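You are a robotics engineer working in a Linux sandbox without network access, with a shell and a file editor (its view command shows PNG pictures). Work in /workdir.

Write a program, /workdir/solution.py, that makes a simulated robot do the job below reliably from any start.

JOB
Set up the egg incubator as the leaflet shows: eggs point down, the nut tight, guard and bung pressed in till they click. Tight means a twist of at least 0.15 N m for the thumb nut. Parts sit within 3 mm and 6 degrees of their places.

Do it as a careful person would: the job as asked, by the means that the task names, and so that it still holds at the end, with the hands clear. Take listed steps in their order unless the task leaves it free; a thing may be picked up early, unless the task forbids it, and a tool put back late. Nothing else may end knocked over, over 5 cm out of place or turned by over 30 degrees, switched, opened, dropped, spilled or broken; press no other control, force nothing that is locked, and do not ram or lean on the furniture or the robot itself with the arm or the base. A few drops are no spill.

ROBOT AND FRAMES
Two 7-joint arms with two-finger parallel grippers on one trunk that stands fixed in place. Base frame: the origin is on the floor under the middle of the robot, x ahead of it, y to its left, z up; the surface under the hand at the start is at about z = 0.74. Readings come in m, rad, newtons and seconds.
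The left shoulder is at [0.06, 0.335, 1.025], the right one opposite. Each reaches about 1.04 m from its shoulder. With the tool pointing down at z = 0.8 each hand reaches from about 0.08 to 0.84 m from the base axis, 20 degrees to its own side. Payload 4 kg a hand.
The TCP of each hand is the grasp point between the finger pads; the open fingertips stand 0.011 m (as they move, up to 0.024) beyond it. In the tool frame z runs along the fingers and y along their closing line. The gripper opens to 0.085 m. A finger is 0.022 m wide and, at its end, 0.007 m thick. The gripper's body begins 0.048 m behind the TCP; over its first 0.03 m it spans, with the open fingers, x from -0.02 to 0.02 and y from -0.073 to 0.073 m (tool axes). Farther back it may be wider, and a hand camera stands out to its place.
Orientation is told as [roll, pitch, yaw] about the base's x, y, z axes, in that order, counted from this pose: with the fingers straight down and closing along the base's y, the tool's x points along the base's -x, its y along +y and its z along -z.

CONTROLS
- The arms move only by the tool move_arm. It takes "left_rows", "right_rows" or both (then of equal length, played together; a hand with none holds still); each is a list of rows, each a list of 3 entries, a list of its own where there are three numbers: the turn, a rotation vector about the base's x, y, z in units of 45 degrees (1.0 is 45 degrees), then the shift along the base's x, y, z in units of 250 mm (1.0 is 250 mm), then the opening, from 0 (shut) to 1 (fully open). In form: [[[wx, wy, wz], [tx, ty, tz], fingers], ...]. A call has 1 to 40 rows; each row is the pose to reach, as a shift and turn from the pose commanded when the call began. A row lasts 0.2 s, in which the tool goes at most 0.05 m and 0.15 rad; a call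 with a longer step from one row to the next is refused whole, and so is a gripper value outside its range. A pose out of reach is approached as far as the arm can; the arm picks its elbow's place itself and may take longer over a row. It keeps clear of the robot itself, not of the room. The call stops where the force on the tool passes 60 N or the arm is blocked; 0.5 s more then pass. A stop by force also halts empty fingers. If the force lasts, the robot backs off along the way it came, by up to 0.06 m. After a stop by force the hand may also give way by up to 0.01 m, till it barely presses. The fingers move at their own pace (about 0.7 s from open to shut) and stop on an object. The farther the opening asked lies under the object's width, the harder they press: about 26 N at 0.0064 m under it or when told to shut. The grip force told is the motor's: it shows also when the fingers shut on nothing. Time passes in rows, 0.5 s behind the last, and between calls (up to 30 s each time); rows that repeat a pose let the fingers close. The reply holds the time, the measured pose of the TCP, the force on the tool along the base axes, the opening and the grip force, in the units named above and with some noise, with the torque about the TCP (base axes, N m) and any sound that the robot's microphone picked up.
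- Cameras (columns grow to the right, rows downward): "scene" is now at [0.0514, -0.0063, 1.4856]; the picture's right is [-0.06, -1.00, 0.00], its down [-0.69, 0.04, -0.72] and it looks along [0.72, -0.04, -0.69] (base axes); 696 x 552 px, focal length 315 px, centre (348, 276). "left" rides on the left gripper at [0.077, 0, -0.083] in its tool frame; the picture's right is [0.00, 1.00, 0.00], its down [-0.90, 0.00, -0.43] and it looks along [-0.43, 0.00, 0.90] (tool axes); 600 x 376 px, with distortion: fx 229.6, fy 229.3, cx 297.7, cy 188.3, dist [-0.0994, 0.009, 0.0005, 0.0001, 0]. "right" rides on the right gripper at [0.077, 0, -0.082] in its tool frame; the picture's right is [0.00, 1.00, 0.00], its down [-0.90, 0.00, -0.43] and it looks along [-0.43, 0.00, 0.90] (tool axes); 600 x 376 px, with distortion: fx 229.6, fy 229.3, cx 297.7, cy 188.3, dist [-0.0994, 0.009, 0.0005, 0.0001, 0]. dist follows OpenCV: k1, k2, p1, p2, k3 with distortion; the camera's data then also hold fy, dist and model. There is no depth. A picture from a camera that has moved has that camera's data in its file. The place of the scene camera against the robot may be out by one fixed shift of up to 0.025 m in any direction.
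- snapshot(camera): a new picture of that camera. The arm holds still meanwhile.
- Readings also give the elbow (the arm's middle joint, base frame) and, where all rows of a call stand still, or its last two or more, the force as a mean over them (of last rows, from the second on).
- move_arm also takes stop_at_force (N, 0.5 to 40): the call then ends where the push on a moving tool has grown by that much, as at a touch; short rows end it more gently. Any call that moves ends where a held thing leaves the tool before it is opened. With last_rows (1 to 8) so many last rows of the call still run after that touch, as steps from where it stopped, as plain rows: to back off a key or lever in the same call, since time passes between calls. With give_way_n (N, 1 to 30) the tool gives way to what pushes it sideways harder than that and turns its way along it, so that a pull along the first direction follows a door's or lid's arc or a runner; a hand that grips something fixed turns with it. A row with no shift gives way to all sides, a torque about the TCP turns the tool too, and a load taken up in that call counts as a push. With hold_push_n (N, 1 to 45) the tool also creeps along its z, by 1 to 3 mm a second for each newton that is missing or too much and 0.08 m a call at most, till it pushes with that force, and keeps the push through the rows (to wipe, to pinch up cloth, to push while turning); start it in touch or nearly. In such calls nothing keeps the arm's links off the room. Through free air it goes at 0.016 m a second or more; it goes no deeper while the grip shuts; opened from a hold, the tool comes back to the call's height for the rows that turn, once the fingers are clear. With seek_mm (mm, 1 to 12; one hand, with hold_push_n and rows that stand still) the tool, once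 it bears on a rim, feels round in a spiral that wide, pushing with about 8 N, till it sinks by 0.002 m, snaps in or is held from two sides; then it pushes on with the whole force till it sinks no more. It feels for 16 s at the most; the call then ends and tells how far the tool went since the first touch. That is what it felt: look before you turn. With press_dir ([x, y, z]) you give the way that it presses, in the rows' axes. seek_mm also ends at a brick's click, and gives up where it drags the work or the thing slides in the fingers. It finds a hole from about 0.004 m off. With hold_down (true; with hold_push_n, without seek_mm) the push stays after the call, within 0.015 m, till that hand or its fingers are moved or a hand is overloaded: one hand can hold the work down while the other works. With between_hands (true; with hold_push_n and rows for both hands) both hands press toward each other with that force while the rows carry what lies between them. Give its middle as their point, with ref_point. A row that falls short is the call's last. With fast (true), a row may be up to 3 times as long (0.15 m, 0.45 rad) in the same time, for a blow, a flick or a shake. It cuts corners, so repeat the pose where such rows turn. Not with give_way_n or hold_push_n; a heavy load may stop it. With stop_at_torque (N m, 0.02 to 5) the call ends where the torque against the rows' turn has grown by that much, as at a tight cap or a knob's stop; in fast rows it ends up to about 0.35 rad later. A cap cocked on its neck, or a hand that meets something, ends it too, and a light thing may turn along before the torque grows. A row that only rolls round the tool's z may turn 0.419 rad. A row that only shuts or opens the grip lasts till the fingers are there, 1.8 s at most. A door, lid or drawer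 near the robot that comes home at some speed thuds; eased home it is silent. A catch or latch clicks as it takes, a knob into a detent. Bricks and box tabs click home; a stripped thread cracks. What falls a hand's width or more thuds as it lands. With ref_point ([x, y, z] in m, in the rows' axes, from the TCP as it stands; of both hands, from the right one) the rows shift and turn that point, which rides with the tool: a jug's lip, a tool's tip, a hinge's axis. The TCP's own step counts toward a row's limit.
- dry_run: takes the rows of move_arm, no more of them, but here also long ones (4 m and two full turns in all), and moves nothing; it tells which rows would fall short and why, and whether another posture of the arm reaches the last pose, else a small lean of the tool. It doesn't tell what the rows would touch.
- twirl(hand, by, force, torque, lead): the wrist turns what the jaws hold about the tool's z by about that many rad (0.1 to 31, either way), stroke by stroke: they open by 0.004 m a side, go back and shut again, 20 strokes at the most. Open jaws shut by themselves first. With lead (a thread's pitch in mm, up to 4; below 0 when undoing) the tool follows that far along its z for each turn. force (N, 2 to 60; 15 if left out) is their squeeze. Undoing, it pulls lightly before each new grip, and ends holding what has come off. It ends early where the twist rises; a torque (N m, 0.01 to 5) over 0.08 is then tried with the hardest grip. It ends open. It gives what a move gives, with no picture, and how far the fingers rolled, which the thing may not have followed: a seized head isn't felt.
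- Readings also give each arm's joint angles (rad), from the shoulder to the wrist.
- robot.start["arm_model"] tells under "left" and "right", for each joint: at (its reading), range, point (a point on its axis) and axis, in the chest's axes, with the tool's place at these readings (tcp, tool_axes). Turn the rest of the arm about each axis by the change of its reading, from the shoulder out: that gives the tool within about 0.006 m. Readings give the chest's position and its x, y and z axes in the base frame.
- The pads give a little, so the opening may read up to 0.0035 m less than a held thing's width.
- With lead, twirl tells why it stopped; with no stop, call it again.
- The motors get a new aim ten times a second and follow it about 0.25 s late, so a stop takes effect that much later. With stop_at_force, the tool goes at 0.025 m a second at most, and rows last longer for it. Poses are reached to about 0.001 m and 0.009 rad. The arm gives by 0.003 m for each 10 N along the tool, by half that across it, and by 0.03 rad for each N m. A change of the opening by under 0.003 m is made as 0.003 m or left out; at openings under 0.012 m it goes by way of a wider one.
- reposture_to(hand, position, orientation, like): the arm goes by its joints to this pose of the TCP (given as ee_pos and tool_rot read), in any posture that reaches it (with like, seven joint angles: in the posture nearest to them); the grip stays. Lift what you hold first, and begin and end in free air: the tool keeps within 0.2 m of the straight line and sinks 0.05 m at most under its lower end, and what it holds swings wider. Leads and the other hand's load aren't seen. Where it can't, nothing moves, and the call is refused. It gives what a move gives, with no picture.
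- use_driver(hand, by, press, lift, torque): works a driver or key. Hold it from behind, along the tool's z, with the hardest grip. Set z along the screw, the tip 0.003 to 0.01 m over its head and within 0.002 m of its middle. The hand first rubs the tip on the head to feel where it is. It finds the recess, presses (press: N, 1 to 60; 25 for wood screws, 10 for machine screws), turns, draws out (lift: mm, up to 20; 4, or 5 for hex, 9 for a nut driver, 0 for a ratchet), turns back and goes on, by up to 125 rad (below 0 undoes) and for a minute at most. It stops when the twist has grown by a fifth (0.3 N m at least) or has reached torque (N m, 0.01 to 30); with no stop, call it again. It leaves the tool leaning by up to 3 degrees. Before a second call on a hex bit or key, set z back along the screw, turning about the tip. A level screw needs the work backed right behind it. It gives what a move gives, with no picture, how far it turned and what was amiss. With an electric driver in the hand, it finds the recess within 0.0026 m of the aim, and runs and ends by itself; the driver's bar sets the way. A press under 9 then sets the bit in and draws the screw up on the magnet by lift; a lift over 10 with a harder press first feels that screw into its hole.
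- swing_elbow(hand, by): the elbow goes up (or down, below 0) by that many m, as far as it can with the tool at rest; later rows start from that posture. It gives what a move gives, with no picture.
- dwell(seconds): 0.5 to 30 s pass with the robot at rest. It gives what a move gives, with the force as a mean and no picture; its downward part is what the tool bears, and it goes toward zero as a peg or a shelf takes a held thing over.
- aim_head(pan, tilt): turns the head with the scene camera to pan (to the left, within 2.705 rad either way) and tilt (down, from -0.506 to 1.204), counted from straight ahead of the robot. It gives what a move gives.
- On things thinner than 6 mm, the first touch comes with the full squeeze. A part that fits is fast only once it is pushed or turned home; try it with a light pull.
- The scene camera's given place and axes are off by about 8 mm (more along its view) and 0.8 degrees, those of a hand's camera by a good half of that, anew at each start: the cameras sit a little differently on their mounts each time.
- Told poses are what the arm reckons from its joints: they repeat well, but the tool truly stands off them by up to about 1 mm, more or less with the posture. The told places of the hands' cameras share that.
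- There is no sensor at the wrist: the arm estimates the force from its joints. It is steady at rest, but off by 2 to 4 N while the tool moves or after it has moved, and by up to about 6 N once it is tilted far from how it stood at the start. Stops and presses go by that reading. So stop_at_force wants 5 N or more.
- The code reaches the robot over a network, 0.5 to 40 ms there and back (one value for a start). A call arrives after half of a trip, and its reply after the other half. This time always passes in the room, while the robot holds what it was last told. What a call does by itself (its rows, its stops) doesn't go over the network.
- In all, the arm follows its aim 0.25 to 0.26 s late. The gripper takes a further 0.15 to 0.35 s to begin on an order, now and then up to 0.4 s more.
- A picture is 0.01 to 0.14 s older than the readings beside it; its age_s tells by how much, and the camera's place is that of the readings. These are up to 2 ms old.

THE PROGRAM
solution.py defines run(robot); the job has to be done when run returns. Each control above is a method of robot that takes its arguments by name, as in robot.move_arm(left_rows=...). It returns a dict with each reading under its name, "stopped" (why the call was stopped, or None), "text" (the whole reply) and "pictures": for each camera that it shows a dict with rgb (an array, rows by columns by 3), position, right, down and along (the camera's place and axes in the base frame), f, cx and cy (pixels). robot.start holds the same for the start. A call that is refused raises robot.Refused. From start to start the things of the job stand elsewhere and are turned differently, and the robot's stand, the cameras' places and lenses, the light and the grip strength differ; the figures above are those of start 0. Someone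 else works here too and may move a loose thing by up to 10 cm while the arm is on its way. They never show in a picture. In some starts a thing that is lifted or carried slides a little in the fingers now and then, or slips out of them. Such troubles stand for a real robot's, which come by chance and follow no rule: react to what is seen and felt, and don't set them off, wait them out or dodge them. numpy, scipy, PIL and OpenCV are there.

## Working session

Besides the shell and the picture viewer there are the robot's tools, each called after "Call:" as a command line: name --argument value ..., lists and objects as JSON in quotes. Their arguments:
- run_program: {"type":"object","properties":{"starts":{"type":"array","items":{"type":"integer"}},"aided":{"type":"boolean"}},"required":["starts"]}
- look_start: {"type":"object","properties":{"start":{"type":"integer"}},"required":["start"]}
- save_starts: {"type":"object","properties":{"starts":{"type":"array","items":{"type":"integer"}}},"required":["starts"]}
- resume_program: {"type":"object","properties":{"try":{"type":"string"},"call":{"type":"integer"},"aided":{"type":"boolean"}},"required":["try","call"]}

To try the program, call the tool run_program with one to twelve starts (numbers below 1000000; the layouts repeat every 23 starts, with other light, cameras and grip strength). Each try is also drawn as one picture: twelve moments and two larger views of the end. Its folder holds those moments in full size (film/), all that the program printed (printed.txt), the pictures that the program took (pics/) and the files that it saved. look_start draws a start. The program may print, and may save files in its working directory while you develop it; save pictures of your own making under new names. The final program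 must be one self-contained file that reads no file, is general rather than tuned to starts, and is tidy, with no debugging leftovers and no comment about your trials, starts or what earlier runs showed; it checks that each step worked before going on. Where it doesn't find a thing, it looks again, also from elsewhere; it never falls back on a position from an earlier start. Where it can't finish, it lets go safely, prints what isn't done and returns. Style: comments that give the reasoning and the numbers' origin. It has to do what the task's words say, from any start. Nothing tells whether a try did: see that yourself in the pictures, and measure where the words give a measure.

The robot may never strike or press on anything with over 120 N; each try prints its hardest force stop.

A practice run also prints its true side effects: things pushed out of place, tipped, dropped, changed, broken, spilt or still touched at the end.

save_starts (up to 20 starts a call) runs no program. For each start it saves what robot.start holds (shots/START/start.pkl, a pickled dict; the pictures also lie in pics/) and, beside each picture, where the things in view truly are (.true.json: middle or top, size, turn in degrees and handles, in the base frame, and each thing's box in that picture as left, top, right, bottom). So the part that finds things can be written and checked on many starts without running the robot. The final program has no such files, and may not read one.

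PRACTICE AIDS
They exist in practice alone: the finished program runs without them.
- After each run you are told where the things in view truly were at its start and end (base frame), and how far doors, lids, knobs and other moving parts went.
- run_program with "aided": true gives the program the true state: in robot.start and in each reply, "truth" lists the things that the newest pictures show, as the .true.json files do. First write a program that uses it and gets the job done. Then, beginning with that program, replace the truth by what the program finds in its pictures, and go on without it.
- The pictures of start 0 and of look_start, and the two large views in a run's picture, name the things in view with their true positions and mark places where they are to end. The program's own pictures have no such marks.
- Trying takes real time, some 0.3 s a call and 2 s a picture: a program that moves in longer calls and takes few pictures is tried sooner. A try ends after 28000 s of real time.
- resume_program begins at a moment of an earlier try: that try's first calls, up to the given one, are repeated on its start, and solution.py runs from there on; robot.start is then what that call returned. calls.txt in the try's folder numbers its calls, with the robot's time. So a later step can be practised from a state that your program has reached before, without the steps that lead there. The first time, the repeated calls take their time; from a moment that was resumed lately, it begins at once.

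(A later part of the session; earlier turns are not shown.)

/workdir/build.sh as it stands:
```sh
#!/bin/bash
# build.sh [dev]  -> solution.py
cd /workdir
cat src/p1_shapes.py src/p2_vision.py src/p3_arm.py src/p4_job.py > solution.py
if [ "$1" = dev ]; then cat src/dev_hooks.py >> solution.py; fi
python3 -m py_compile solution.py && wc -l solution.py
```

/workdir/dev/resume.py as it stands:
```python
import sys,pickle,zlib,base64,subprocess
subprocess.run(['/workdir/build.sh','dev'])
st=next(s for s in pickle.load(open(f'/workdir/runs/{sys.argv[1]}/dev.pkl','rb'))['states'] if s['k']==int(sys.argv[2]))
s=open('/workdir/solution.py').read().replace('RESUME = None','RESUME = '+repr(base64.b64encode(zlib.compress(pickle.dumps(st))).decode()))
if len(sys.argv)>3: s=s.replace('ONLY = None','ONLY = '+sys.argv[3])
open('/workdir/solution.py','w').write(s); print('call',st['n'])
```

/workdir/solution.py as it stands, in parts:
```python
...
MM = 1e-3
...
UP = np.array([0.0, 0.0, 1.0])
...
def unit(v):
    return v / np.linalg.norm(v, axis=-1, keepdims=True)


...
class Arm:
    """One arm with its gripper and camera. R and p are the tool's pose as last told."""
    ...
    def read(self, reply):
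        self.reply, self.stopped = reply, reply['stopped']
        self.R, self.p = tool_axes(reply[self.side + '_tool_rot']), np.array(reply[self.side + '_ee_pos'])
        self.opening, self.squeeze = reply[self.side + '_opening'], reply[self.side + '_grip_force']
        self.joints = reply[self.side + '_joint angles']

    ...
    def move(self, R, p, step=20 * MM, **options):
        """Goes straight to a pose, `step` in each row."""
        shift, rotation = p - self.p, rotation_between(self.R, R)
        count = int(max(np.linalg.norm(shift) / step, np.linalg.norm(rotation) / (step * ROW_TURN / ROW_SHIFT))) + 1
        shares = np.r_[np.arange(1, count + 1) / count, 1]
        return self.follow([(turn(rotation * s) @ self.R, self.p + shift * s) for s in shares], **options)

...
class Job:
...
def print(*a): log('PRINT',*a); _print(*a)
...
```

View /workdir/pics/m1.png

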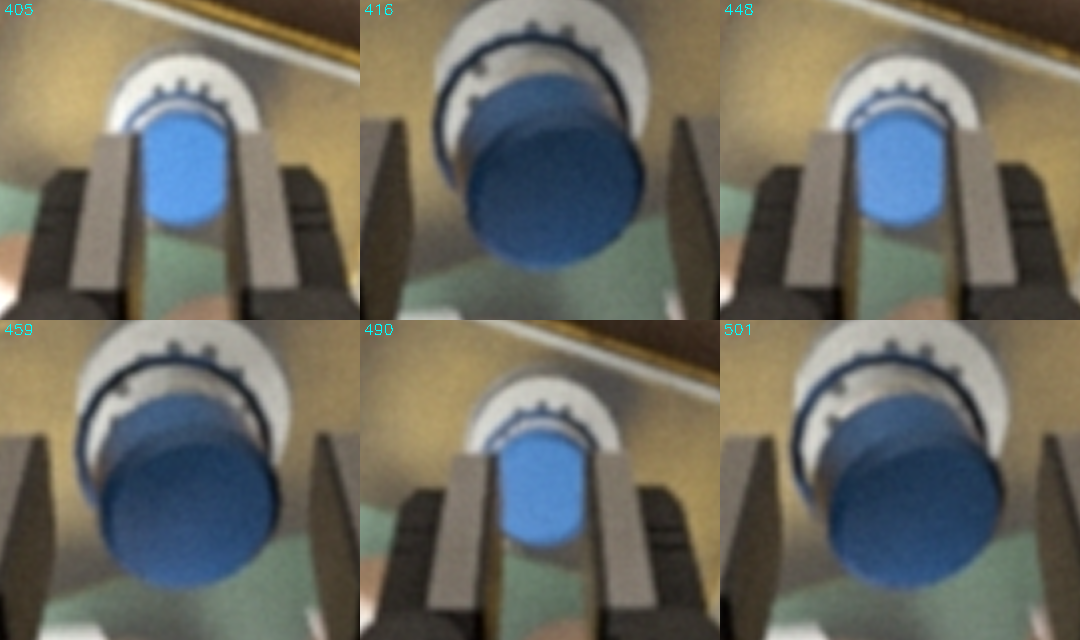

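```bash
cd /workdir && cat src/dev_hooks.py && sed -n 1,168p src/p3_arm.py
```

```text
# ======================= development hooks (never in the final file) =======================
import pickle, time, traceback, base64, zlib
RESUME = None
ONLY = None
FAULT = None
_NAME={'incubator base':'base','water pot':'pot','egg plate':'plate','hatching egg':'egg','incubator cover':'cover','thermometer':'thermometer','pot guard':'guard','thumb nut':'nut','filler bung':'bung','egg stand':'stand','thermometer block':'block','leaflet':'leaflet'}
_H={'base':32,'pot':18,'plate':17,'egg':27.7,'cover':44,'thermometer':23.5,'guard':12.5,'nut':11,'bung':10,'stand':15,'block':15,'leaflet':0}
class D: drop=None; last=[]; rng=np.random.default_rng(); n=0; t=0; truth=[]; all={}; views=[]; job=None; f=None; t0=time.time()
def log(*a):
    if D.f is None: D.f=open('log.txt','a')
    D.f.write(f'{D.n:4d} {D.t:6.1f} '+' '.join(str(x) for x in a)+'\n'); D.f.flush()
def f1(v,k=1e3,d=1): return '('+','.join(f'{x*k:.{d}f}' for x in v)+')'
def cmp(t,T=None):
    if t is None: return 'None'
    c=[x for x in (D.truth if T is None else T) if _NAME.get(x['name'])==t.kind]; b=t.at(0,0,_H[t.kind])
    s=f'{t.kind}:{t.score:.2f}{f1(t.p)} t{t.tilt/DEG:.1f}'
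    if not c: return s
    x=min(c,key=lambda x:np.linalg.norm(x['centre']-b))
    s+=f" err{f1(b-x['centre'],d=1)} T{x['tilt']}"
    if t.kind in('base','plate','cover','stand'): s+=f" dy{wrap(t.yaw-x['yaw']*DEG)/DEG:.1f}"
    return s
def dump(t): return None if t is None else (t.kind,t.R.copy(),t.p.copy(),t.score)
class Spy:
    def __init__(s,r): s.r=r; s.start=r.start; s.Refused=r.Refused
    def __getattr__(s,name):
        def call(**kw):
            lose=False
            if name=='move_arm' and D.drop is not None and D.job.busy.load is not None and D.job.busy.side+'_rows' in kw:
                key=D.job.busy.side+'_rows'; rows=kw[key]
                if 'stop_at_force' in kw and D.drop>500:
                    d=np.r_[D.rng.uniform(-1,1,2)*0.02+0.03*unit(D.job.built[0].p-D.job.busy.p)[:2],-0.04]/0.25
                    kw={key:[[[0,0,0],(d*min(i/4,1)).tolist(),rows[0][2]+0.2*(i>5)] for i in range(1,11)]}; lose=True; D.drop=None; log('FAULT drop',D.job.busy.load.kind)
                elif 'stop_at_force' in kw: D.drop=None
                elif D.drop<len(rows):
                    rows=(rows+[rows[-1]]*4)[:D.drop+4]
                    kw[key]=[[a,b,c if i<D.drop else min(1,c+0.2)] for i,(a,b,c) in enumerate(rows)]; lose=True; D.drop=None; log('FAULT drop',D.job.busy.load.kind)
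                else: D.drop-=len(rows)
            try: rep=getattr(s.r,name)(**kw)
            except s.r.Refused as e: log('REFUSED',name,e); D.n+=1; raise
            D.n+=1; D.t=rep.get('t',D.t)
            if lose: rep=dict(rep,stopped='left the tool (dev)')
            if rep.get('truth') is not None and name=='snapshot':
                D.truth=rep['truth']
                for x in D.truth: D.all[tuple(x['centre'])]=x
            if name!='snapshot':
                h=kw.get('hand') or ('left' if 'left_rows' in kw else 'right')
                snd=[l for l in rep['text'].split('\n') if not l.startswith(('left_','right_','chest','head','t:','left joints','right joints','stopped'))]
                o={k:v for k,v in kw.items() if 'rows' not in k and k!='hand'}
                log('   .',name[:5],h[0],len(kw.get(h+'_rows',[])),o or '',f1(rep[h+'_ee_pos']),f1(rep[h+'_tool_rot'],1/DEG),'F',f1(rep[h+'_force'],1),'op',round(rep[h+'_opening']*1e3,1),rep[h+'_grip_force'],
                    'q',f1(rep[h+'_joint angles'],1) if (len(kw.get(h+'_rows',[]))>7 or name in('swing_elbow','reposture_to')) and 'stop_at_force' not in kw else '', ('M'+f1(rep[h+'_moment'],1,2)) if name=='twirl' else '',(rep['stopped'] or '')[:110],snd or '')
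            return rep
        return call
def wrapm(cls,name,after):
    old=getattr(cls,name)
    def new(self,*a,**k):
        r=old(self,*a,**k); after(self,r,*a,**k); return r
    setattr(cls,name,new)
def _look(arm,v):
    v.n=D.n
    D.views.append(dict(n=D.n,side=arm.side,R=arm.R,p=arm.p,opening=arm.opening,held=dump(v.held),cam=arm.camera.__dict__,things=[dump(t) for t in D.job.things],truth=D.truth))
    log('look',arm.side)
wrapm(Arm,'look',_look)
_ref=Job.refitted
def refitted(self,thing,views,freedom=None):
    r=_ref(self,thing,views,freedom)
    if FAULT and FAULT.get('blind') and thing.kind=='cover' and any(v.hand.R[2,2]>-0.8 for v in views): r=None
    log('refit',[v.n for v in views],cmp(r) if r else 'LOST '+cmp(thing)+f' rate {rate(thing.copy(),views,[t for t in self.things if t is not thing]):.2f}','moved',f1(r.middle-thing.middle) if r else ''); return r
Job.refitted=refitted
_lal=Job.look_at_load; _os=outline_shift
def outline_shift(v,a,b):
    D.slip=(_os(v,a,b),b); return D.slip[0]
def look_at_load(self,arm):
    a=arm.held; a0=arm.load; v=_lal(self,arm); b=D.slip[1]
    log('load',cmp(a),f'px {D.slip[0]:.2f} slip',f1(b.middle-a.middle),f1(rotation_between(a.R,b.R)@arm.R,1/DEG),'illus',f1(arm.illusion[0]),f1(arm.illusion[1],1/DEG),'' if a0 is arm.load else 'APPLIED '+cmp(v.held)); return v
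Job.look_at_load=look_at_load
_low=Job.lower
def lower(self,arm,R,p,seat):
    e=arm.p-p; er=rotation_between(R,arm.R); r=_low(self,arm,R,p,seat)
    log('lower',seat.kind,r,'before',f1(e),f1(er,1/DEG),'after',f1(arm.p-p),'F',f1(arm.reply[arm.side+'_force'],1),'stop' if arm.stopped else ''); return r
Job.lower=lower
wrapm(Job,'inspect',lambda s,r,p,st,v:log('inspect',cmp(p),'off seat',f1(p.middle-st.renewed().middle),'dyaw',round(wrap(p.yaw-st.renewed().yaw)/DEG,1)))
wrapm(Job,'look_closer',lambda s,r,h,v,l:log('CLOSER',cmp(h,list(D.all.values())),'->',cmp(s.things[-1]) if s.things[-1].kind==h.kind else None))
wrapm(Job,'calibrate',lambda s,r,arm:log('calib',arm.side,cmp(r[0]),f1(arm.camera.mount)))
def _all(s,*a): 
    for t in s.things: log('   thing',cmp(t,list(D.all.values())))
wrapm(Job,'survey',_all); wrapm(Job,'look_around',_all)
_rise=Arm.rise
def rise(self,by=HOVER):
    if FAULT and self.load is not None and D.last.count(D.step)<FAULT.get('repeat',1):
        D.last.append(D.step)
        if D.rng.random()<FAULT['drop']: D.drop=int(D.rng.choice(FAULT.get('rows',[1,2,2,3,3,4,5,7,9,11,14,18,22])))
        elif self.load.kind=='egg' and D.rng.random()<FAULT['tilt']: D.tilt=True
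    return _rise(self,by)
Arm.rise=rise
D.tilt=False
_tf=Job.tool_for
def tool_for(self,arm,goal,spin,above=0):
    if D.tilt is True: a=D.rng.uniform(0,7); D.tilt=np.array([np.cos(a),np.sin(a),0])*D.rng.uniform(3,10)*DEG; log('FAULT tilt',f1(D.tilt,1/DEG))
    if D.tilt is not False: goal=goal.copy(); goal.shift(np.cross(D.tilt,UP*9*MM),D.tilt)
    return _tf(self,arm,goal,spin,above)
Job.tool_for=tool_for
_lg=Job.let_go
def let_go(self,arm): D.tilt=False; D.drop=None; return _lg(self,arm)
Job.let_go=let_go
wrapm(Job,'draw_out',lambda s,r,p:log('DRAWN',cmp(p)))
_pm=plan_move
def plan_move(*a):
    t=time.process_time(); p=_pm(*a)
    if FAULT and a[1][0].kind in FAULT.get('draw',()) and ('draw',D.step) not in D.last:
        D.last.append(('draw',D.step)); a[1].sort(key=lambda t:-t.tilt); p=None
    if not p: log('PLAN none'); return p
    log('PLAN',p.thing.kind,f1(p.thing.p),p.arm.side,f'cost {p.cost:.1f} w {p.width*1e3:.0f} room {p.room*1e3:.0f}',type(p.goal).__name__,f1(p.goal.p),f't{p.goal.tilt/DEG:.0f}',f'{time.process_time()-t:.1f}s'); return p
_print=print
def print(*a): log('PRINT',*a); _print(*a)
def _state(job,k):
    return dict(k=k,n=D.n,area=np.packbits(job.area),start={**D.start,**{k:v for a in job.arms for k,v in a.reply.items() if k.startswith(a.side)}},things=[dump(t) for t in job.things],built=[job.things.index(t) for t in job.built],arms=[dict(cam=dict(a.camera.__dict__),asked=a.asked,parked=a.parked) for a in job.arms])
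def run(robot):
    spy=Spy(robot)
    if RESUME:
        spy.start={**pickle.loads(zlib.decompress(base64.b64decode(RESUME)))['start'],**robot.start}
    D.start={k:v for k,v in spy.start.items() if k not in('pictures','truth','text')}
    job=D.job=Job(spy); k0=0; states=[]
    if RESUME:
        st=pickle.loads(zlib.decompress(base64.b64decode(RESUME))); k0=st['k']; D.n=st['n']
        job.area=np.unpackbits(st['area'])[:REACH.size].reshape(REACH.shape)>0 if 'area' in st else REACH; job.things=[Thing(*t[:3]) for t in st['things']]; job.built=[job.things[i] for i in st['built']]
        for a,x in zip(job.arms,st['arms']): a.camera.__dict__.update(x['cam']); a.asked=x['asked']; a.parked=x['parked']
    steps=job.steps()
    try:
        for k,(name,step) in enumerate(steps):
            if k<k0 or (FAULT and k not in FAULT.get('steps',[k])): continue
            if ONLY and k>=ONLY: break
            D.step=k; states.append(_state(job,k)); log('STEP',k,name,f'cpu {time.process_time():.0f} real {time.time()-D.t0:.0f}')
            try: step()
            except Trouble as e:
                print('Stopped:',e,'at',name)
                if not (FAULT and ('steps' in FAULT or name.startswith('egg'))): break
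            finally: pickle.dump(dict(views=D.views,states=states),open('dev.pkl','wb'))
        else: print('done',f'sim {D.t:.0f} cpu {time.process_time():.0f} real {time.time()-D.t0:.0f}')
        states.append(_state(job,k+1)); job.finish()
    except Exception: print(traceback.format_exc())
    pickle.dump(dict(views=D.views,states=states),open('dev.pkl','wb'))


# ---------------------------------------------------------------------------------------------------------------
# Moving
# ---------------------------------------------------------------------------------------------------------------

DOWN = np.diag([-1.0, 1.0, -1.0])                       # the tool's axes at roll = pitch = yaw = 0
UPPER_ARM, FOREARM, WRIST = 0.4208, 0.3143, 0.3095      # between the joints of arm_model, and on to the TCP
FULL_OPENING = 85 * MM
ROW_SHIFT, ROW_TURN = 0.042, 0.13                       # a little under what one row may take
SIGHT = np.linspace([77, 0, -83], [15, 0, -10], 8) * MM     # the camera's line of sight to the fingertips
HOVER = 70 * MM                                         # from this high the camera's axis meets the grasp point
PARKED = 0.445, 0.98                                    # so far out and so high, the upper arm leans by 0.35 rad


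def tool_axes(angles):
    return Rotation.from_euler('xyz', angles).as_matrix() @ DOWN


def tool_angles(R):
    return Rotation.from_matrix(R @ DOWN).as_euler('xyz')


def rotation_between(R0, R1):
    return Rotation.from_matrix(R1 @ R0.T).as_rotvec()


def dot(a, b):
    return np.sum(a * b, -1)


def barrier(x, easy, limit):
    """A cost that is 0 up to `easy`, grows to 1 at `limit` and is infinite beyond."""
    return np.where((x - limit) * (limit - easy) > 0, np.inf, ramp(x, easy, limit) ** 2)


def crowding(R, p, points, things):
    """The cost of the hand's points being near things, at each of the poses (R, p); infinite at a touch."""
    world = points @ R.transpose(0, 2, 1) + p[:, None]
    cost = np.where(world[..., 2].min(1) < TABLE + 2.5 * MM, np.inf, 0.0)
    for thing in things:
        near = np.isfinite(cost) & (np.linalg.norm(p - thing.middle, axis=1) < thing.shape.radius + 0.2)
        if near.any():
            gap = thing.gap(world[near], 25 * MM).min(1)
            cost[near] += np.where(gap < 1.5 * MM, np.inf, 5 * (np.exp(-gap / (5 * MM)) - np.exp(-5)))
    return cost


def clearance(R, p, points, things):
    """How far the hand's points are from anything, and from the table, at each of the poses (R, p)."""
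    world = points @ R.transpose(0, 2, 1) + p[:, None]
    height = world[..., 2].min(1) - TABLE
    return np.min([thing.gap(world).min(1) for thing in things] + [height], 0), height


class Arm:
    """One arm with its gripper and camera. R and p are the tool's pose as last told."""

    def __init__(self, robot, side):
        self.robot, self.side, self.camera = robot, side, Camera()
        self.outward = 1 if side == 'left' else -1
        start = robot.start
        self.shoulder = start['chest position'] + np.dot(start['arm_model'][side]['point'][1], start['chest axes'])
        self.read(start)
        self.asked = min(self.opening, FULL_OPENING)
        self.load = None        # the thing in the fingers, in the tool's frame
        self.width = self.grasp = self.illusion = self.origin = None      # of that grip: see Job.take
        self.parked = self.clicked = self.dropped = False

    def read(self, reply):
        self.reply, self.stopped = reply, reply['stopped']
        self.R, self.p = tool_axes(reply[self.side + '_tool_rot']), np.array(reply[self.side + '_ee_pos'])
        self.opening, self.squeeze = reply[self.side + '_opening'], reply[self.side + '_grip_force']
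        self.joints = reply[self.side + '_joint angles']

    def call(self, control, **arguments):
        self.parked = False
        try:
            reply = getattr(self.robot, control)(**arguments)
        except self.robot.Refused as refusal:
            raise Trouble(f'the {self.side} arm refused to move ({refusal})')
        self.read(reply)
        self.dropped |= 'left the tool' in (self.stopped or '')
        self.clicked |= any(line.startswith('heard') and ('snap' in line or 'click' in line)
                            for line in reply['text'].splitlines())

    @property
    def held(self):
        return self.load.moved(self.R, self.p)

    def look(self):
        picture = self.robot.snapshot(camera=self.side)['pictures'][self.side]
        return View(picture, self.camera, self.R, self.p, self.opening, self.load and self.held)

    def posture(self, R, p):
        """For tool poses, with the elbow at its highest: how far the wrist is from the shoulder, and the joints."""
        y, z = R[..., 1], R[..., 2]
        wrist = p - WRIST * z - self.shoulder
        span = np.linalg.norm(wrist, axis=-1)
        heading = np.arctan2(wrist[..., 1], wrist[..., 0])
        elbow = np.arccos(np.clip((span ** 2 - UPPER_ARM ** 2 - FOREARM ** 2) / (2 * UPPER_ARM * FOREARM), -1, 1))
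        rise = np.arcsin(wrist[..., 2] / span)
        rise = rise + np.arctan2(FOREARM * np.sin(elbow), UPPER_ARM + FOREARM * np.cos(elbow))
        level = np.stack([np.cos(heading), np.sin(heading), 0 * heading], -1)
        forearm = level * np.cos(rise - elbow)[..., None] + UP * np.sin(rise - elbow)[..., None]
        hinge, across = np.cross(forearm, z), np.cross(UP, level)
        roll = np.arctan2(dot(np.cross(across, hinge), forearm), dot(across, hinge))
        bend = np.arccos(np.clip(dot(forearm, z), -1, 1))
        twist = np.arctan2(dot(np.cross(hinge, y), z), -dot(hinge, y))
        return span, heading, np.pi / 2 - rise, elbow, roll, bend, twist

    def strain(self, R, p):
        """The cost of holding the tool at these poses; the limits leave room for the elbow to be elsewhere."""
        span, heading, _, _, roll, bend, twist = self.posture(R, p)
        return (3 * barrier(span, 0.68, 0.728) + barrier(span, 0.42, 0.3)
                + 2 * barrier(-self.outward * heading, 35 * DEG, 62 * DEG)      # across the trunk
                + 2 * barrier(bend, 1.75, 1.96) + 2 * barrier(bend * np.cos(roll), 0.7, 0.25)
                + 2 * barrier(np.abs(twist), 1.9, 2.7))

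    def effort(self, R, p, points, things):
        """The cost of working at these poses, coming from straight above."""
        cost = self.strain(R, p) / 2 + self.strain(R, p + HOVER * UP) / 2
        # An upright tool sees best, and level jaws don't press a thing into what it stands on.
        cost += 3 * barrier(np.arccos(np.clip(-R[:, 2, 2], -1, 1)), 0, 56 * DEG)
        cost += 3 * barrier(np.abs(R[:, 2, 1]), 0, np.sin(32 * DEG))
        possible = np.isfinite(cost)
        cost[possible] += crowding(R[possible], p[possible], points, things)
        sight = SIGHT @ R.transpose(0, 2, 1) + p[:, None]
        cost += 5 * np.any([thing.gap(sight).min(1, initial=1) < 3 * MM for thing in things], 0)
        return cost

    def follow(self, poses, **options):
        """Plays poses that are one row apart; tells whether the tool came to the last."""
        while poses:
            # A row's turn counts from where its call began, so a call has to end before half a turn.
            axes = [self.R] + [R for R, _ in poses[:40]]
            turned = np.cumsum([np.linalg.norm(rotation_between(a, b)) for a, b in zip(axes, axes[1:])])
            part, poses = poses[:np.sum(turned < 2.8)], poses[np.sum(turned < 2.8):]
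            rows = [[(rotation_between(self.R, R) / (45 * DEG)).tolist(), ((p - self.p) / 0.25).tolist(),
                     self.asked / FULL_OPENING] for R, p in part]
            self.call('move_arm', **{self.side + '_rows': rows}, **options)
            R, p = part[-1]
            short, askew = np.linalg.norm(p - self.p), np.linalg.norm(rotation_between(self.R, R))
            if self.stopped or short > 6 * MM or askew > 0.02:
                return False
        return True

    def move(self, R, p, step=20 * MM, **options):
        """Goes straight to a pose, `step` in each row."""
        shift, rotation = p - self.p, rotation_between(self.R, R)
        count = int(max(np.linalg.norm(shift) / step, np.linalg.norm(rotation) / (step * ROW_TURN / ROW_SHIFT))) + 1
        shares = np.r_[np.arange(1, count + 1) / count, 1]
        return self.follow([(turn(rotation * s) @ self.R, self.p + shift * s) for s in shares], **options)

    def descend(self, R, p, heights):
        """Comes down over p by stages. Each takes out the error of the last, and the joints keep their sense,
        whereas going back and forth would leave up to 1 mm of play each time."""
        for height in heights:
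            self.move(R, p + height * UP)

    def rise(self, by=HOVER):
        """Goes straight up, and draws in toward the shoulder if the arm is too short for that."""
        p = self.p + by * UP
        inward = unit((self.shoulder - p) * [1, 1, 0])
        while by > 0 and self.posture(self.R, p)[0] > 0.732:
            p = p + 2 * MM * inward
        return self.move(self.R, p, 15 * MM)
```

```bash
cd /workdir && awk '$1>=381 && $1<=420' runs/049_start515/log.txt | cut -c1-230; grep -n "def finger_reach" -A8 src/p1_shapes.py; grep -n "'bung'" src/p1_shapes.py src/p3_arm.py
```

```text
 381  851.8 look left
 381  851.8 inspect cover:0.68(673.9,-109.5,782.0) t0.1 off seat (-0.5,0.2,-0.2) dyaw 0.0
 381  851.8 STEP 12 the bung cpu 78 real 945
 381  851.8 PLAN bung (532.8,85.5,740.0) right cost 2.5 w 27 room 12 Seat (772.1,-90.7,844.0) t0 0.4s
 382  857.3    . move_ l 20  (399.9,621.6,980.7) (0.0,-0.1,-140.3) F (-1.2,0.0,-2.1) op 18.4 0.1 q (-0.4,0.4,0.4,1.6,-0.2,1.2,0.2)   
 383  862.7    . move_ r 23  (519.9,0.6,919.6) (-0.1,13.2,-65.2) F (-0.8,-0.7,0.3) op 38.8 0.1 q (0.1,0.9,-0.9,1.3,0.5,1.2,1.1)   
 384  864.6    . move_ r 7  (536.4,81.4,842.4) (0.1,15.0,-45.0) F (0.4,-1.4,0.6) op 38.8 0.0 q    
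 385  864.6 look right
 385  864.6 refit [385] bung:0.82(532.9,85.5,740.0) t0.0 moved (0.0,0.0,0.0)
 386  865.7    . move_ r 2  (536.2,82.4,828.9) (0.2,15.0,-45.0) F (1.2,-1.4,0.7) op 38.8 0.1 q    
 387  866.6    . move_ r 2  (536.3,82.5,818.0) (0.2,15.0,-45.0) F (-1.3,-0.3,1.4) op 38.8 0.1 q    
 388  869.3    . move_ r 11 {'stop_at_force': 10} (536.1,82.0,772.2) (-0.3,14.8,-45.1) F (0.3,-1.4,2.2) op 38.8 0.1 q    
 389  869.3 look right
 389  869.3 refit [389] bung:0.76(533.1,85.9,739.2) t1.5 moved (0.0,0.5,-0.8)
 389  869.3 refit [385, 389] bung:0.77(532.9,85.8,738.9) t0.0 moved (-0.0,0.3,-1.1)
 390  871.6    . move_ r 1  (536.0,82.0,772.1) (-0.5,15.1,-45.1) F (0.3,-1.0,1.0) op 26.5 29.4 q    
 391  873.3    . move_ r 6  (535.5,81.5,842.2) (-0.4,15.1,-45.0) F (-0.6,-2.0,0.3) op 26.5 29.5 q    
 392  878.3    . move_ r 21  (767.2,-91.4,947.0) (-0.3,15.1,-169.3) F (-0.8,-0.9,1.4) op 26.5 29.8 q (0.2,1.0,-0.3,0.6,0.4,1.3,-0.3)   
 393  878.3 look right
 393  878.3 load bung:0.00(772.0,-90.4,913.8) t0.2 px 0.75 slip (-0.1,-0.0,1.3) (0.0,0.4,0.0) illus (-0.2,0.1,0.4) (-0.0,-0.6,-0.0) 
 393  878.3 refit [393] cover:0.77(674.3,-109.0,781.9) t0.0 moved (0.4,0.5,-0.0)
 394  881.2    . move_ r 11 {'stop_at_force': 12} (767.8,-91.7,900.0) (-0.3,15.1,-169.3) F (0.6,-2.0,3.6) op 26.5 29.2 q    
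 395  881.2 look right
 395  881.2 load bung:0.00(772.6,-90.7,866.8) t0.2 px 0.79 slip (0.0,-0.1,1.5) (0.0,0.5,0.0) illus (-0.2,0.1,0.4) (-0.0,-0.6,-0.0) 
 395  881.2 refit [393, 395] cover:0.75(674.3,-108.9,781.8) t0.0 moved (0.0,0.1,-0.1)
 396  882.4    . move_ r 2  (768.5,-91.4,897.1) (-1.1,15.0,-169.0) F (0.3,-1.5,1.3) op 26.5 29.2 q    
 397  883.3    . move_ r 2  (767.2,-90.9,891.8) (-0.3,15.1,-169.3) F (-0.9,-1.0,1.5) op 26.5 29.5 q    
 398  884.2    . move_ r 2  (767.1,-91.0,889.0) (-0.3,15.1,-169.3) F (-0.5,-0.8,1.8) op 26.5 28.6 q    
 399  885.9    . move_ r 6 {'stop_at_force': 7} (768.0,-91.0,882.1) (-0.8,15.4,-168.9) F (-1.4,0.0,4.2) op 26.5 29.4 q    
 399  885.9 lower bung True before (-0.6,0.1,12.0) (-0.2,-0.0,-0.2) after (0.3,0.1,5.1) F (-1.4,0.0,4.2) 
 400  887.0    . move_ r 1  (768.0,-91.3,880.6) (-0.8,15.4,-168.9) F (-0.2,0.4,1.5) op 34.0 0.0 q    
 401  887.0 look right
 402  888.7    . move_ r 6  (768.1,-90.8,950.5) (-0.8,15.4,-168.9) F (-1.4,-1.2,1.8) op 34.0 0.1 q    
 403  888.7 look right
 403  888.7 refit [401, 403] cover:0.55(674.9,-108.6,781.7) t0.0 moved (0.5,0.3,-0.1)
 403  888.7 inspect bung:0.72(773.1,-90.5,851.2) t0.6 off seat (0.1,-0.9,7.4) dyaw -0.0
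 404  890.5    . move_ r 5  (773.3,-91.0,968.1) (0.1,23.9,-150.3) F (-1.6,-1.8,1.9) op 11.9 0.0 q    
 405  890.5 look right
 405  890.5 refit [405] bung:0.73(772.4,-90.5,850.7) t0.6 moved (-0.7,-0.0,0.0)
 406  891.7    . move_ r 1  (773.6,-91.0,967.8) (0.1,24.0,-150.3) F (-1.6,-1.6,2.6) op 0.0 29.6 q    
 407  893.2    . move_ r 5  (773.0,-90.6,906.7) (0.1,23.8,-149.8) F (-0.2,-1.3,2.2) op 0.0 29.4 q    
 408  894.1    . move_ r 2  (772.3,-90.1,901.4) (0.1,23.8,-149.8) F (-0.9,-0.8,2.1) op 0.0 29.5 q    
 409  901.2    . move_ r 40 {'stop_at_force': 30} (767.1,-93.1,893.3) (0.0,25.5,-149.9) F (-4.7,-2.8,6.7) op 0.0 27.9 q   stopped in row 33 (right hand): the force on the tool changed by as much as was asked; the commanded pose no
 410  902.9    . move_ r 6  (768.6,-92.1,962.4) (0.1,25.7,-149.9) F (-0.4,-0.7,1.7) op 0.0 29.6 q    
 410  902.9 PLAN bung (772.4,-90.5,850.7) right cost 3.4 w 27 room 12 Seat (773.0,-89.7,843.7) t0 0.4s
 411  905.2    . move_ r 7  (764.0,-90.9,953.2) (-0.8,22.2,175.5) F (-0.1,-2.0,1.8) op 38.8 0.1 q    
 412  905.2 look right
 412  905.2 refit [412] bung:0.66(770.1,-90.9,850.7) t0.6 moved (-2.4,-0.3,0.0)
 413  906.2    . move_ r 2  (762.8,-90.3,940.5) (-0.3,22.1,175.8) F (0.3,-1.4,1.6) op 38.8 0.1 q    
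 414  907.1    . move_ r 2  (762.2,-91.4,929.4) (-0.6,22.6,175.6) F (-1.7,-1.1,1.3) op 38.8 0.0 q    
 415  909.9    . move_ r 11 {'stop_at_force': 10} (762.0,-89.8,883.1) (-0.6,22.4,175.6) F (-1.1,-1.1,1.8) op 38.8 0.1 q    
 416  909.9 look right
 416  909.9 refit [416] bung:0.62(771.3,-91.1,852.4) t2.5 moved (1.0,-0.5,1.7)
 416  909.9 refit [412, 416] bung:0.61(770.9,-91.3,852.1) t0.6 moved (0.8,-0.5,1.4)
 417  911.0    . move_ r 2  (762.8,-91.5,885.5) (-0.7,21.9,176.1) F (-1.4,0.3,1.8) op 38.8 0.0 q    
 418  912.8    . move_ r 1  (762.7,-91.7,885.6) (-0.7,21.9,176.1) F (-0.7,-0.1,2.0) op 27.5 36.6 q    
 419  914.5    . move_ r 6  (763.1,-91.6,955.9) (-0.7,21.9,176.1) F (-1.2,-0.6,1.7) op 27.5 37.1 q    
 420  919.1    . move_ r 20  (577.6,-347.6,842.6) (0.0,22.5,-104.8) F (-0.2,-1.3,1.0) op 27.5 36.6 q (-0.8,0.9,-0.9,1.6,0.4,0.9,1.2)   
281:def finger_reach(opening):
282-    """How far the fingertips stand beyond the TCP: they swing on 57 mm links, from 11 mm open to 24 mm shut."""
283-    swing = (opening / 2 - 5 * MM) / (57.15 * MM)
284-    return min(24 * MM, 11 * MM + 57.15 * MM * (np.sqrt(1 - swing ** 2) - 0.755))
285-
286-
287-def hand_solids(opening):
288-    """The hand in its tool frame (mm), measured with the other hand's camera; the fingers come first."""
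289-    face, tip = opening / 2 / MM, finger_reach(opening) / MM
src/p1_shapes.py:166:    'bung': Shape(
src/p1_shapes.py:263:         'nut': [(0, 11), (90, 12), (180, 11)], 'bung': [(0, 10), (90, 13.3), (180, 10)]}
src/p3_arm.py:295:         'bung': [((0, 0, 14), 26.6, 5), ((0, 0, 7.5), 26.6, 6)],
src/p3_arm.py:300:             'bung': ((0, 0, 10), 20, 9), 'thermometer': ((0, 0, 39.7), 13.5, -4)}
```

```bash
cd /workdir && cat > dev/ptest.py <<'EOF'
# usage: ptest.py RUN out slant jitter_seed : resume at step 12, with a parametrised press
import sys,subprocess
run,out,slant,seed=sys.argv[1],float(sys.argv[2]),float(sys.argv[3]),sys.argv[4]
subprocess.run(['python3','/workdir/dev/resume.py',run,'12','13'])
s=open('/workdir/solution.py').read()
s+=f'''
OUT,SLANT={out},{slant}
_rng=np.random.default_rng()
def press(self,R,p,travel,force):
    away=(p-self.shoulder)*[1,1,0]
    lag=(0.33+1.1*away@away)*MM*(UP+unit(away)*SLANT)
    a=self.p
    self.move(R,p-travel*UP-(force+5)*lag,1.2*MM,stop_at_force=force)
    print('PRESS',OUT,SLANT,'clicked',self.clicked,'slide',round((self.p-a)@unit(away)*1e3,1),'dz',round((self.p-a)[2]*1e3,1))
Arm.press=press
_co=Job.come_over
def come_over(self,part,point,opening,*a):
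    arm,R,p=_co(self,part,point,opening,*a)
    return arm,R,p+unit((p-arm.shoulder)*[1,1,0])*OUT*MM
Job.come_over=come_over
_low2=Job.lower
def lower(self,arm,R,p,seat):
    j=np.r_[_rng.uniform(-.6,.6,2),0]*MM
    arm.move(R,arm.p+j)
    return _low2(self,arm,R,p+j,seat)
Job.lower=lower
'''
open('/workdir/solution.py','w').write(s)
EOF
python3 dev/ptest.py 049_start515 3 0.33 0
```

```text
2065 solution.py
call 381
```

Call:
resume_program --try "049_start515" --call 381

```text
start 515: the program ran to its end; ended at 909 s after 32 calls; force stops 0; side effects: none; picture: runs/050_start515/film.png
truly, at the start (base frame, m): incubator base middle [0.675, -0.109, 0.772], turned -169.0 degrees; water pot middle [0.456, 0.01, 0.758], turned 73.0 degrees; egg plate middle [0.508, -0.365, 0.757], turned 14.0 degrees; hatching egg middle [0.668, -0.309, 0.768], turned -168.0 degrees; hatching egg middle [0.792, -0.375, 0.78], turned -90.0 degrees; hatching egg middle [0.767, -0.509, 0.768], turned 100.0 degrees; hatching egg middle [0.81, -0.228, 0.759], turned 3.0 degrees; hatching egg middle [0.665, -0.593, 0.768], turned -74.0 degrees; hatching egg middle [0.761, -0.587, 0.768], turned 109.0 degrees; incubator cover middle [0.705, 0.257, 0.784], turned 173.0 degrees; thermometer middle [0.609, -0.519, 0.755], turned -117.0 degrees; pot guard middle [0.377, -0.02, 0.752], turned 112.0 degrees; thumb nut middle [0.593, 0.031, 0.751], turned -131.0 degrees; filler bung middle [0.533, 0.086, 0.75], turned 93.0 degrees; egg stand middle [0.76, -0.375, 0.755], turned -90.0 degrees; thermometer block middle [0.69, -0.525, 0.755], turned -90.0 degrees
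truly, at the end (base frame, m): incubator base middle [0.675, -0.109, 0.772], turned -169.0 degrees; water pot middle [0.774, -0.09, 0.78], turned -36.0 degrees; egg plate middle [0.646, -0.115, 0.799], turned -169.0 degrees; hatching egg middle [0.701, -0.072, 0.798], turned -155.0 degrees; hatching egg middle [0.714, -0.134, 0.798], turned -108.0 degrees; hatching egg middle [0.592, -0.158, 0.798], turned -142.0 degrees; hatching egg middle [0.653, -0.146, 0.798], turned 86.0 degrees; hatching egg middle [0.64, -0.084, 0.798], turned -49.0 degrees; hatching egg middle [0.579, -0.096, 0.798], turned 135.0 degrees; incubator cover middle [0.674, -0.109, 0.826], turned -169.0 degrees; thermometer middle [0.609, -0.519, 0.755], turned -117.0 degrees; pot guard middle [0.774, -0.09, 0.804], turned 3.0 degrees; thumb nut middle [0.615, -0.121, 0.799], turned -29.0 degrees; filler bung middle [0.773, -0.09, 0.854], turned -17.0 degrees; thermometer block middle [0.69, -0.525, 0.755], turned -90.0 degrees
PRESS 3.0 0.33 clicked True slide -0.7 dz -11.3
```

Call:
resume_program --try "049_start515" --call 381

```text
start 515: the program ran to its end; ended at 908 s after 31 calls; force stops 0; side effects: none; picture: runs/051_start515/film.png
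truly, at the start (base frame, m): incubator base middle [0.675, -0.109, 0.772], turned -169.0 degrees; water pot middle [0.456, 0.01, 0.758], turned 73.0 degrees; egg plate middle [0.508, -0.365, 0.757], turned 14.0 degrees; hatching egg middle [0.668, -0.309, 0.768], turned -168.0 degrees; hatching egg middle [0.792, -0.375, 0.78], turned -90.0 degrees; hatching egg middle [0.767, -0.509, 0.768], turned 100.0 degrees; hatching egg middle [0.81, -0.228, 0.759], turned 3.0 degrees; hatching egg middle [0.665, -0.593, 0.768], turned -74.0 degrees; hatching egg middle [0.761, -0.587, 0.768], turned 109.0 degrees; incubator cover middle [0.705, 0.257, 0.784], turned 173.0 degrees; thermometer middle [0.609, -0.519, 0.755], turned -117.0 degrees; pot guard middle [0.377, -0.02, 0.752], turned 112.0 degrees; thumb nut middle [0.593, 0.031, 0.751], turned -131.0 degrees; filler bung middle [0.533, 0.086, 0.75], turned 93.0 degrees; egg stand middle [0.76, -0.375, 0.755], turned -90.0 degrees; thermometer block middle [0.69, -0.525, 0.755], turned -90.0 degrees
truly, at the end (base frame, m): incubator base middle [0.675, -0.109, 0.772], turned -169.0 degrees; water pot middle [0.774, -0.09, 0.78], turned -36.0 degrees; egg plate middle [0.646, -0.115, 0.799], turned -169.0 degrees; hatching egg middle [0.701, -0.072, 0.798], turned -155.0 degrees; hatching egg middle [0.714, -0.134, 0.798], turned -108.0 degrees; hatching egg middle [0.592, -0.158, 0.798], turned -142.0 degrees; hatching egg middle [0.653, -0.146, 0.798], turned 86.0 degrees; hatching egg middle [0.64, -0.084, 0.798], turned -49.0 degrees; hatching egg middle [0.579, -0.096, 0.798], turned 135.0 degrees; incubator cover middle [0.674, -0.109, 0.826], turned -169.0 degrees; thermometer middle [0.609, -0.519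, 0.755], turned -117.0 degrees; pot guard middle [0.774, -0.09, 0.804], turned 3.0 degrees; thumb nut middle [0.615, -0.121, 0.799], turned -29.0 degrees; filler bung middle [0.773, -0.09, 0.854], turned -17.0 degrees; thermometer block middle [0.69, -0.525, 0.755], turned -90.0 degrees
PRESS 3.0 0.33 clicked True slide -2.4 dz -10.8
```

Call:
resume_program --try "049_start515" --call 381

```text
start 515: the program ran to its end; ended at 1014 s after 96 calls; force stops 0; side effects: none; picture: runs/052_start515/film.png
truly, at the start (base frame, m): incubator base middle [0.675, -0.109, 0.772], turned -169.0 degrees; water pot middle [0.456, 0.01, 0.758], turned 73.0 degrees; egg plate middle [0.508, -0.365, 0.757], turned 14.0 degrees; hatching egg middle [0.668, -0.309, 0.768], turned -168.0 degrees; hatching egg middle [0.792, -0.375, 0.78], turned -90.0 degrees; hatching egg middle [0.767, -0.509, 0.768], turned 100.0 degrees; hatching egg middle [0.81, -0.228, 0.759], turned 3.0 degrees; hatching egg middle [0.665, -0.593, 0.768], turned -74.0 degrees; hatching egg middle [0.761, -0.587, 0.768], turned 109.0 degrees; incubator cover middle [0.705, 0.257, 0.784], turned 173.0 degrees; thermometer middle [0.609, -0.519, 0.755], turned -117.0 degrees; pot guard middle [0.377, -0.02, 0.752], turned 112.0 degrees; thumb nut middle [0.593, 0.031, 0.751], turned -131.0 degrees; filler bung middle [0.533, 0.086, 0.75], turned 93.0 degrees; egg stand middle [0.76, -0.375, 0.755], turned -90.0 degrees; thermometer block middle [0.69, -0.525, 0.755], turned -90.0 degrees
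truly, at the end (base frame, m): incubator base middle [0.675, -0.109, 0.772], turned -169.0 degrees; water pot middle [0.774, -0.09, 0.78], turned -36.0 degrees; egg plate middle [0.646, -0.115, 0.799], turned -169.0 degrees; hatching egg middle [0.701, -0.072, 0.798], turned -155.0 degrees; hatching egg middle [0.714, -0.134, 0.798], turned -108.0 degrees; hatching egg middle [0.592, -0.158, 0.798], turned -142.0 degrees; hatching egg middle [0.653, -0.146, 0.798], turned 86.0 degrees; hatching egg middle [0.64, -0.084, 0.798], turned -49.0 degrees; hatching egg middle [0.579, -0.096, 0.798], turned 134.0 degrees; incubator cover middle [0.675, -0.11, 0.826], turned -169.0 degrees; thermometer middle [0.609, -0.519, 0.755], turned -117.0 degrees; pot guard middle [0.774, -0.09, 0.804], turned 3.0 degrees; thumb nut middle [0.615, -0.121, 0.799], turned -29.0 degrees; filler bung middle [0.773, -0.091, 0.854], turned -93.0 degrees; thermometer block middle [0.69, -0.525, 0.755], turned -90.0 degrees
Setback: the bung slipped out of the fingers.
PRESS 3.0 0.33 clicked True slide -2.5 dz -10.6
```

Call:
resume_program --try "049_start515" --call 381

```text
start 515: the program ran to its end; ended at 909 s after 31 calls; force stops 0; side effects: none; picture: runs/053_start515/film.png
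truly, at the start (base frame, m): incubator base middle [0.675, -0.109, 0.772], turned -169.0 degrees; water pot middle [0.456, 0.01, 0.758], turned 73.0 degrees; egg plate middle [0.508, -0.365, 0.757], turned 14.0 degrees; hatching egg middle [0.668, -0.309, 0.768], turned -168.0 degrees; hatching egg middle [0.792, -0.375, 0.78], turned -90.0 degrees; hatching egg middle [0.767, -0.509, 0.768], turned 100.0 degrees; hatching egg middle [0.81, -0.228, 0.759], turned 3.0 degrees; hatching egg middle [0.665, -0.593, 0.768], turned -74.0 degrees; hatching egg middle [0.761, -0.587, 0.768], turned 109.0 degrees; incubator cover middle [0.705, 0.257, 0.784], turned 173.0 degrees; thermometer middle [0.609, -0.519, 0.755], turned -117.0 degrees; pot guard middle [0.377, -0.02, 0.752], turned 112.0 degrees; thumb nut middle [0.593, 0.031, 0.751], turned -131.0 degrees; filler bung middle [0.533, 0.086, 0.75], turned 93.0 degrees; egg stand middle [0.76, -0.375, 0.755], turned -90.0 degrees; thermometer block middle [0.69, -0.525, 0.755], turned -90.0 degrees
truly, at the end (base frame, m): incubator base middle [0.675, -0.109, 0.772], turned -169.0 degrees; water pot middle [0.774, -0.09, 0.78], turned -36.0 degrees; egg plate middle [0.646, -0.115, 0.799], turned -169.0 degrees; hatching egg middle [0.701, -0.072, 0.798], turned -155.0 degrees; hatching egg middle [0.714, -0.134, 0.798], turned -108.0 degrees; hatching egg middle [0.592, -0.158, 0.798], turned -142.0 degrees; hatching egg middle [0.653, -0.146, 0.798], turned 86.0 degrees; hatching egg middle [0.64, -0.084, 0.798], turned -49.0 degrees; hatching egg middle [0.579, -0.096, 0.798], turned 135.0 degrees; incubator cover middle [0.674, -0.109, 0.826], turned -169.0 degrees; thermometer middle [0.609, -0.519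, 0.755], turned -117.0 degrees; pot guard middle [0.774, -0.09, 0.804], turned 3.0 degrees; thumb nut middle [0.615, -0.121, 0.799], turned -29.0 degrees; filler bung middle [0.773, -0.09, 0.854], turned -17.0 degrees; thermometer block middle [0.69, -0.525, 0.755], turned -90.0 degrees
PRESS 3.0 0.33 clicked True slide -1.4 dz -11.3
```

```bash
cd /workdir && python3 dev/ptest.py 049_start515 5.5 0.33 0
```

```text
2065 solution.py
call 381
```

Call:
resume_program --try "049_start515" --call 381

```text
start 515: the program ran to its end; ended at 975 s after 75 calls; force stops 0; side effects: none; picture: runs/054_start515/film.png
truly, at the start (base frame, m): incubator base middle [0.675, -0.109, 0.772], turned -169.0 degrees; water pot middle [0.456, 0.01, 0.758], turned 73.0 degrees; egg plate middle [0.508, -0.365, 0.757], turned 14.0 degrees; hatching egg middle [0.668, -0.309, 0.768], turned -168.0 degrees; hatching egg middle [0.792, -0.375, 0.78], turned -90.0 degrees; hatching egg middle [0.767, -0.509, 0.768], turned 100.0 degrees; hatching egg middle [0.81, -0.228, 0.759], turned 3.0 degrees; hatching egg middle [0.665, -0.593, 0.768], turned -74.0 degrees; hatching egg middle [0.761, -0.587, 0.768], turned 109.0 degrees; incubator cover middle [0.705, 0.257, 0.784], turned 173.0 degrees; thermometer middle [0.609, -0.519, 0.755], turned -117.0 degrees; pot guard middle [0.377, -0.02, 0.752], turned 112.0 degrees; thumb nut middle [0.593, 0.031, 0.751], turned -131.0 degrees; filler bung middle [0.533, 0.086, 0.75], turned 93.0 degrees; egg stand middle [0.76, -0.375, 0.755], turned -90.0 degrees; thermometer block middle [0.69, -0.525, 0.755], turned -90.0 degrees
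truly, at the end (base frame, m): incubator base middle [0.675, -0.109, 0.772], turned -169.0 degrees; water pot middle [0.774, -0.09, 0.78], turned -36.0 degrees; egg plate middle [0.646, -0.115, 0.799], turned -169.0 degrees; hatching egg middle [0.701, -0.072, 0.798], turned -155.0 degrees; hatching egg middle [0.713, -0.134, 0.798], turned -108.0 degrees; hatching egg middle [0.592, -0.158, 0.798], turned -142.0 degrees; hatching egg middle [0.653, -0.146, 0.798], turned 86.0 degrees; hatching egg middle [0.64, -0.084, 0.798], turned -49.0 degrees; hatching egg middle [0.579, -0.096, 0.798], turned 134.0 degrees; incubator cover middle [0.674, -0.109, 0.826], turned -169.0 degrees; thermometer middle [0.609, -0.519, 0.755], turned -117.0 degrees; pot guard middle [0.774, -0.09, 0.804], turned 3.0 degrees; thumb nut middle [0.615, -0.121, 0.799], turned -29.0 degrees; filler bung middle [0.772, -0.09, 0.854], turned 11.0 degrees; thermometer block middle [0.69, -0.525, 0.755], turned -90.0 degrees
PRESS 5.5 0.33 clicked False slide 3.6 dz -7.9
PRESS 5.5 0.33 clicked True slide -2.3 dz -10.5
```

Call:
resume_program --try "049_start515" --call 381

```text
start 515: the program ran to its end; ended at 1063 s after 131 calls; force stops 0; side effects: none; picture: runs/055_start515/film.png
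truly, at the start (base frame, m): incubator base middle [0.675, -0.109, 0.772], turned -169.0 degrees; water pot middle [0.456, 0.01, 0.758], turned 73.0 degrees; egg plate middle [0.508, -0.365, 0.757], turned 14.0 degrees; hatching egg middle [0.668, -0.309, 0.768], turned -168.0 degrees; hatching egg middle [0.792, -0.375, 0.78], turned -90.0 degrees; hatching egg middle [0.767, -0.509, 0.768], turned 100.0 degrees; hatching egg middle [0.81, -0.228, 0.759], turned 3.0 degrees; hatching egg middle [0.665, -0.593, 0.768], turned -74.0 degrees; hatching egg middle [0.761, -0.587, 0.768], turned 109.0 degrees; incubator cover middle [0.705, 0.257, 0.784], turned 173.0 degrees; thermometer middle [0.609, -0.519, 0.755], turned -117.0 degrees; pot guard middle [0.377, -0.02, 0.752], turned 112.0 degrees; thumb nut middle [0.593, 0.031, 0.751], turned -131.0 degrees; filler bung middle [0.533, 0.086, 0.75], turned 93.0 degrees; egg stand middle [0.76, -0.375, 0.755], turned -90.0 degrees; thermometer block middle [0.69, -0.525, 0.755], turned -90.0 degrees
truly, at the end (base frame, m): incubator base middle [0.675, -0.109, 0.772], turned -169.0 degrees; water pot middle [0.774, -0.09, 0.78], turned -36.0 degrees; egg plate middle [0.646, -0.115, 0.799], turned -169.0 degrees; hatching egg middle [0.701, -0.072, 0.798], turned -155.0 degrees; hatching egg middle [0.713, -0.134, 0.798], turned -109.0 degrees; hatching egg middle [0.592, -0.158, 0.798], turned -141.0 degrees; hatching egg middle [0.653, -0.146, 0.798], turned 86.0 degrees; hatching egg middle [0.64, -0.084, 0.798], turned -49.0 degrees; hatching egg middle [0.579, -0.096, 0.798], turned 134.0 degrees; incubator cover middle [0.675, -0.11, 0.826], turned -169.0 degrees; thermometer middle [0.609, -0.519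, 0.755], turned -117.0 degrees; pot guard middle [0.774, -0.09, 0.804], turned 3.0 degrees; thumb nut middle [0.615, -0.121, 0.799], turned -29.0 degrees; filler bung middle [0.773, -0.091, 0.854], turned 146.0 degrees; thermometer block middle [0.69, -0.525, 0.755], turned -90.0 degrees
PRESS 5.5 0.33 clicked False slide 1.5 dz -7.8
Setback: the bung is not where it was.
PRESS 5.5 0.33 clicked False slide 0.9 dz -7.3
Setback: the bung is not where it was.
PRESS 5.5 0.33 clicked True slide -1.7 dz -11.1
```

```bash
cd /workdir && sed -i 's/if not r\[13\] or r\[14\]==.NONE. or r\[0\]>640:/if r[14]=="NONE" or abs(r[4])>3 or len(sys.argv)==2:/' dev/press.py && python3 dev/press.py '049*' '035*' '034*' '033*' '032*' '028*' '027*' | grep -v "start515\|start124"; grep -n "'bung': Shape" -A6 src/p1_shapes.py; grep -n "'guard': Shape" -A6 src/p1_shapes.py
```

```text
 453 033_start134  l bung  pitch   8.0 -0.3 slide rad  -1.7 tan  -0.1 dz -11.2 F rad  -2.2 tan  -1.0 z   2.7 rows 27 stop snap
 455 033_start134  l guard pitch   8.1 -0.7 slide rad  -0.6 tan  -0.1 dz  -6.7 F rad   2.0 tan   1.0 z   1.8 rows 24 stop snap
 515 049_start632  l bung  pitch   8.1 -0.3 slide rad  -1.9 tan   0.3 dz -10.9 F rad  -0.1 tan   0.3 z   4.0 rows 29 stop snap
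 516 049_start609  l bung  pitch   8.2 -0.9 slide rad  -1.5 tan  -2.7 dz -11.2 F rad   0.5 tan   1.7 z   0.3 rows 29 stop snap
 656 033_start130  r bung  pitch   7.8 +1.0 slide rad  -3.0 tan   0.3 dz -11.3 F rad  -2.2 tan   0.8 z   2.2 rows 35 stop snap
 671 033_start132  r guard pitch   8.0 +0.6 slide rad  -2.5 tan  -0.7 dz  -6.3 F rad  -0.6 tan  -1.0 z   1.5 rows 32 stop snap
 674 033_start132  r bung  pitch   8.0 +1.6 slide rad  -2.0 tan  -0.8 dz -11.6 F rad  -1.7 tan  -0.1 z   3.3 rows 36 stop snap
 691 028_start123  l guard pitch   7.9 +0.7 slide rad  -2.5 tan  -0.8 dz  -6.6 F rad   0.1 tan   1.3 z   5.2 rows 33 stop snap
75 5
166:    'bung': Shape(
167-        [drum(0, 0, 0, 6, 10), drum(0, 0, 6, 20, 13.3)],
168-        [Outline(np.vstack([tube(0, 0, 6.2, 19, 13.2), circle(0, 0, 20, 12.2)]), 'any', 'blue', gap=2),
169-         Outline(tube(0, 0, 0.3, 6, 9.8), 'any', 'blue', gap=2)],
170-        10, ('blue', 16, 14)),
171-    'egg': Shape(
172-        [drum(0, 0, 9.5, 57.5, 21.3, 21), drum(0, 0, 0, 34, 16.3, 16)],
156:    'guard': Shape(
157-        [drum(0, 0, 0, 6, 19), drum(0, 0, 6, 9, 23), drum(0, 0, 9, 25, 8)],
158-        [Outline(circle(0, 0, 9, 23.1), 'white', 'white', gap=2),
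159-         Outline(circle(0, 0, 25, 6.6), 'any', gap=2)],
160-        12, ('white', 10, 22)),
161-    'nut': Shape(
162-        [drum(0, 0, 0, 8, 7.4), drum(0, 0, 8, 22, 13)],
```

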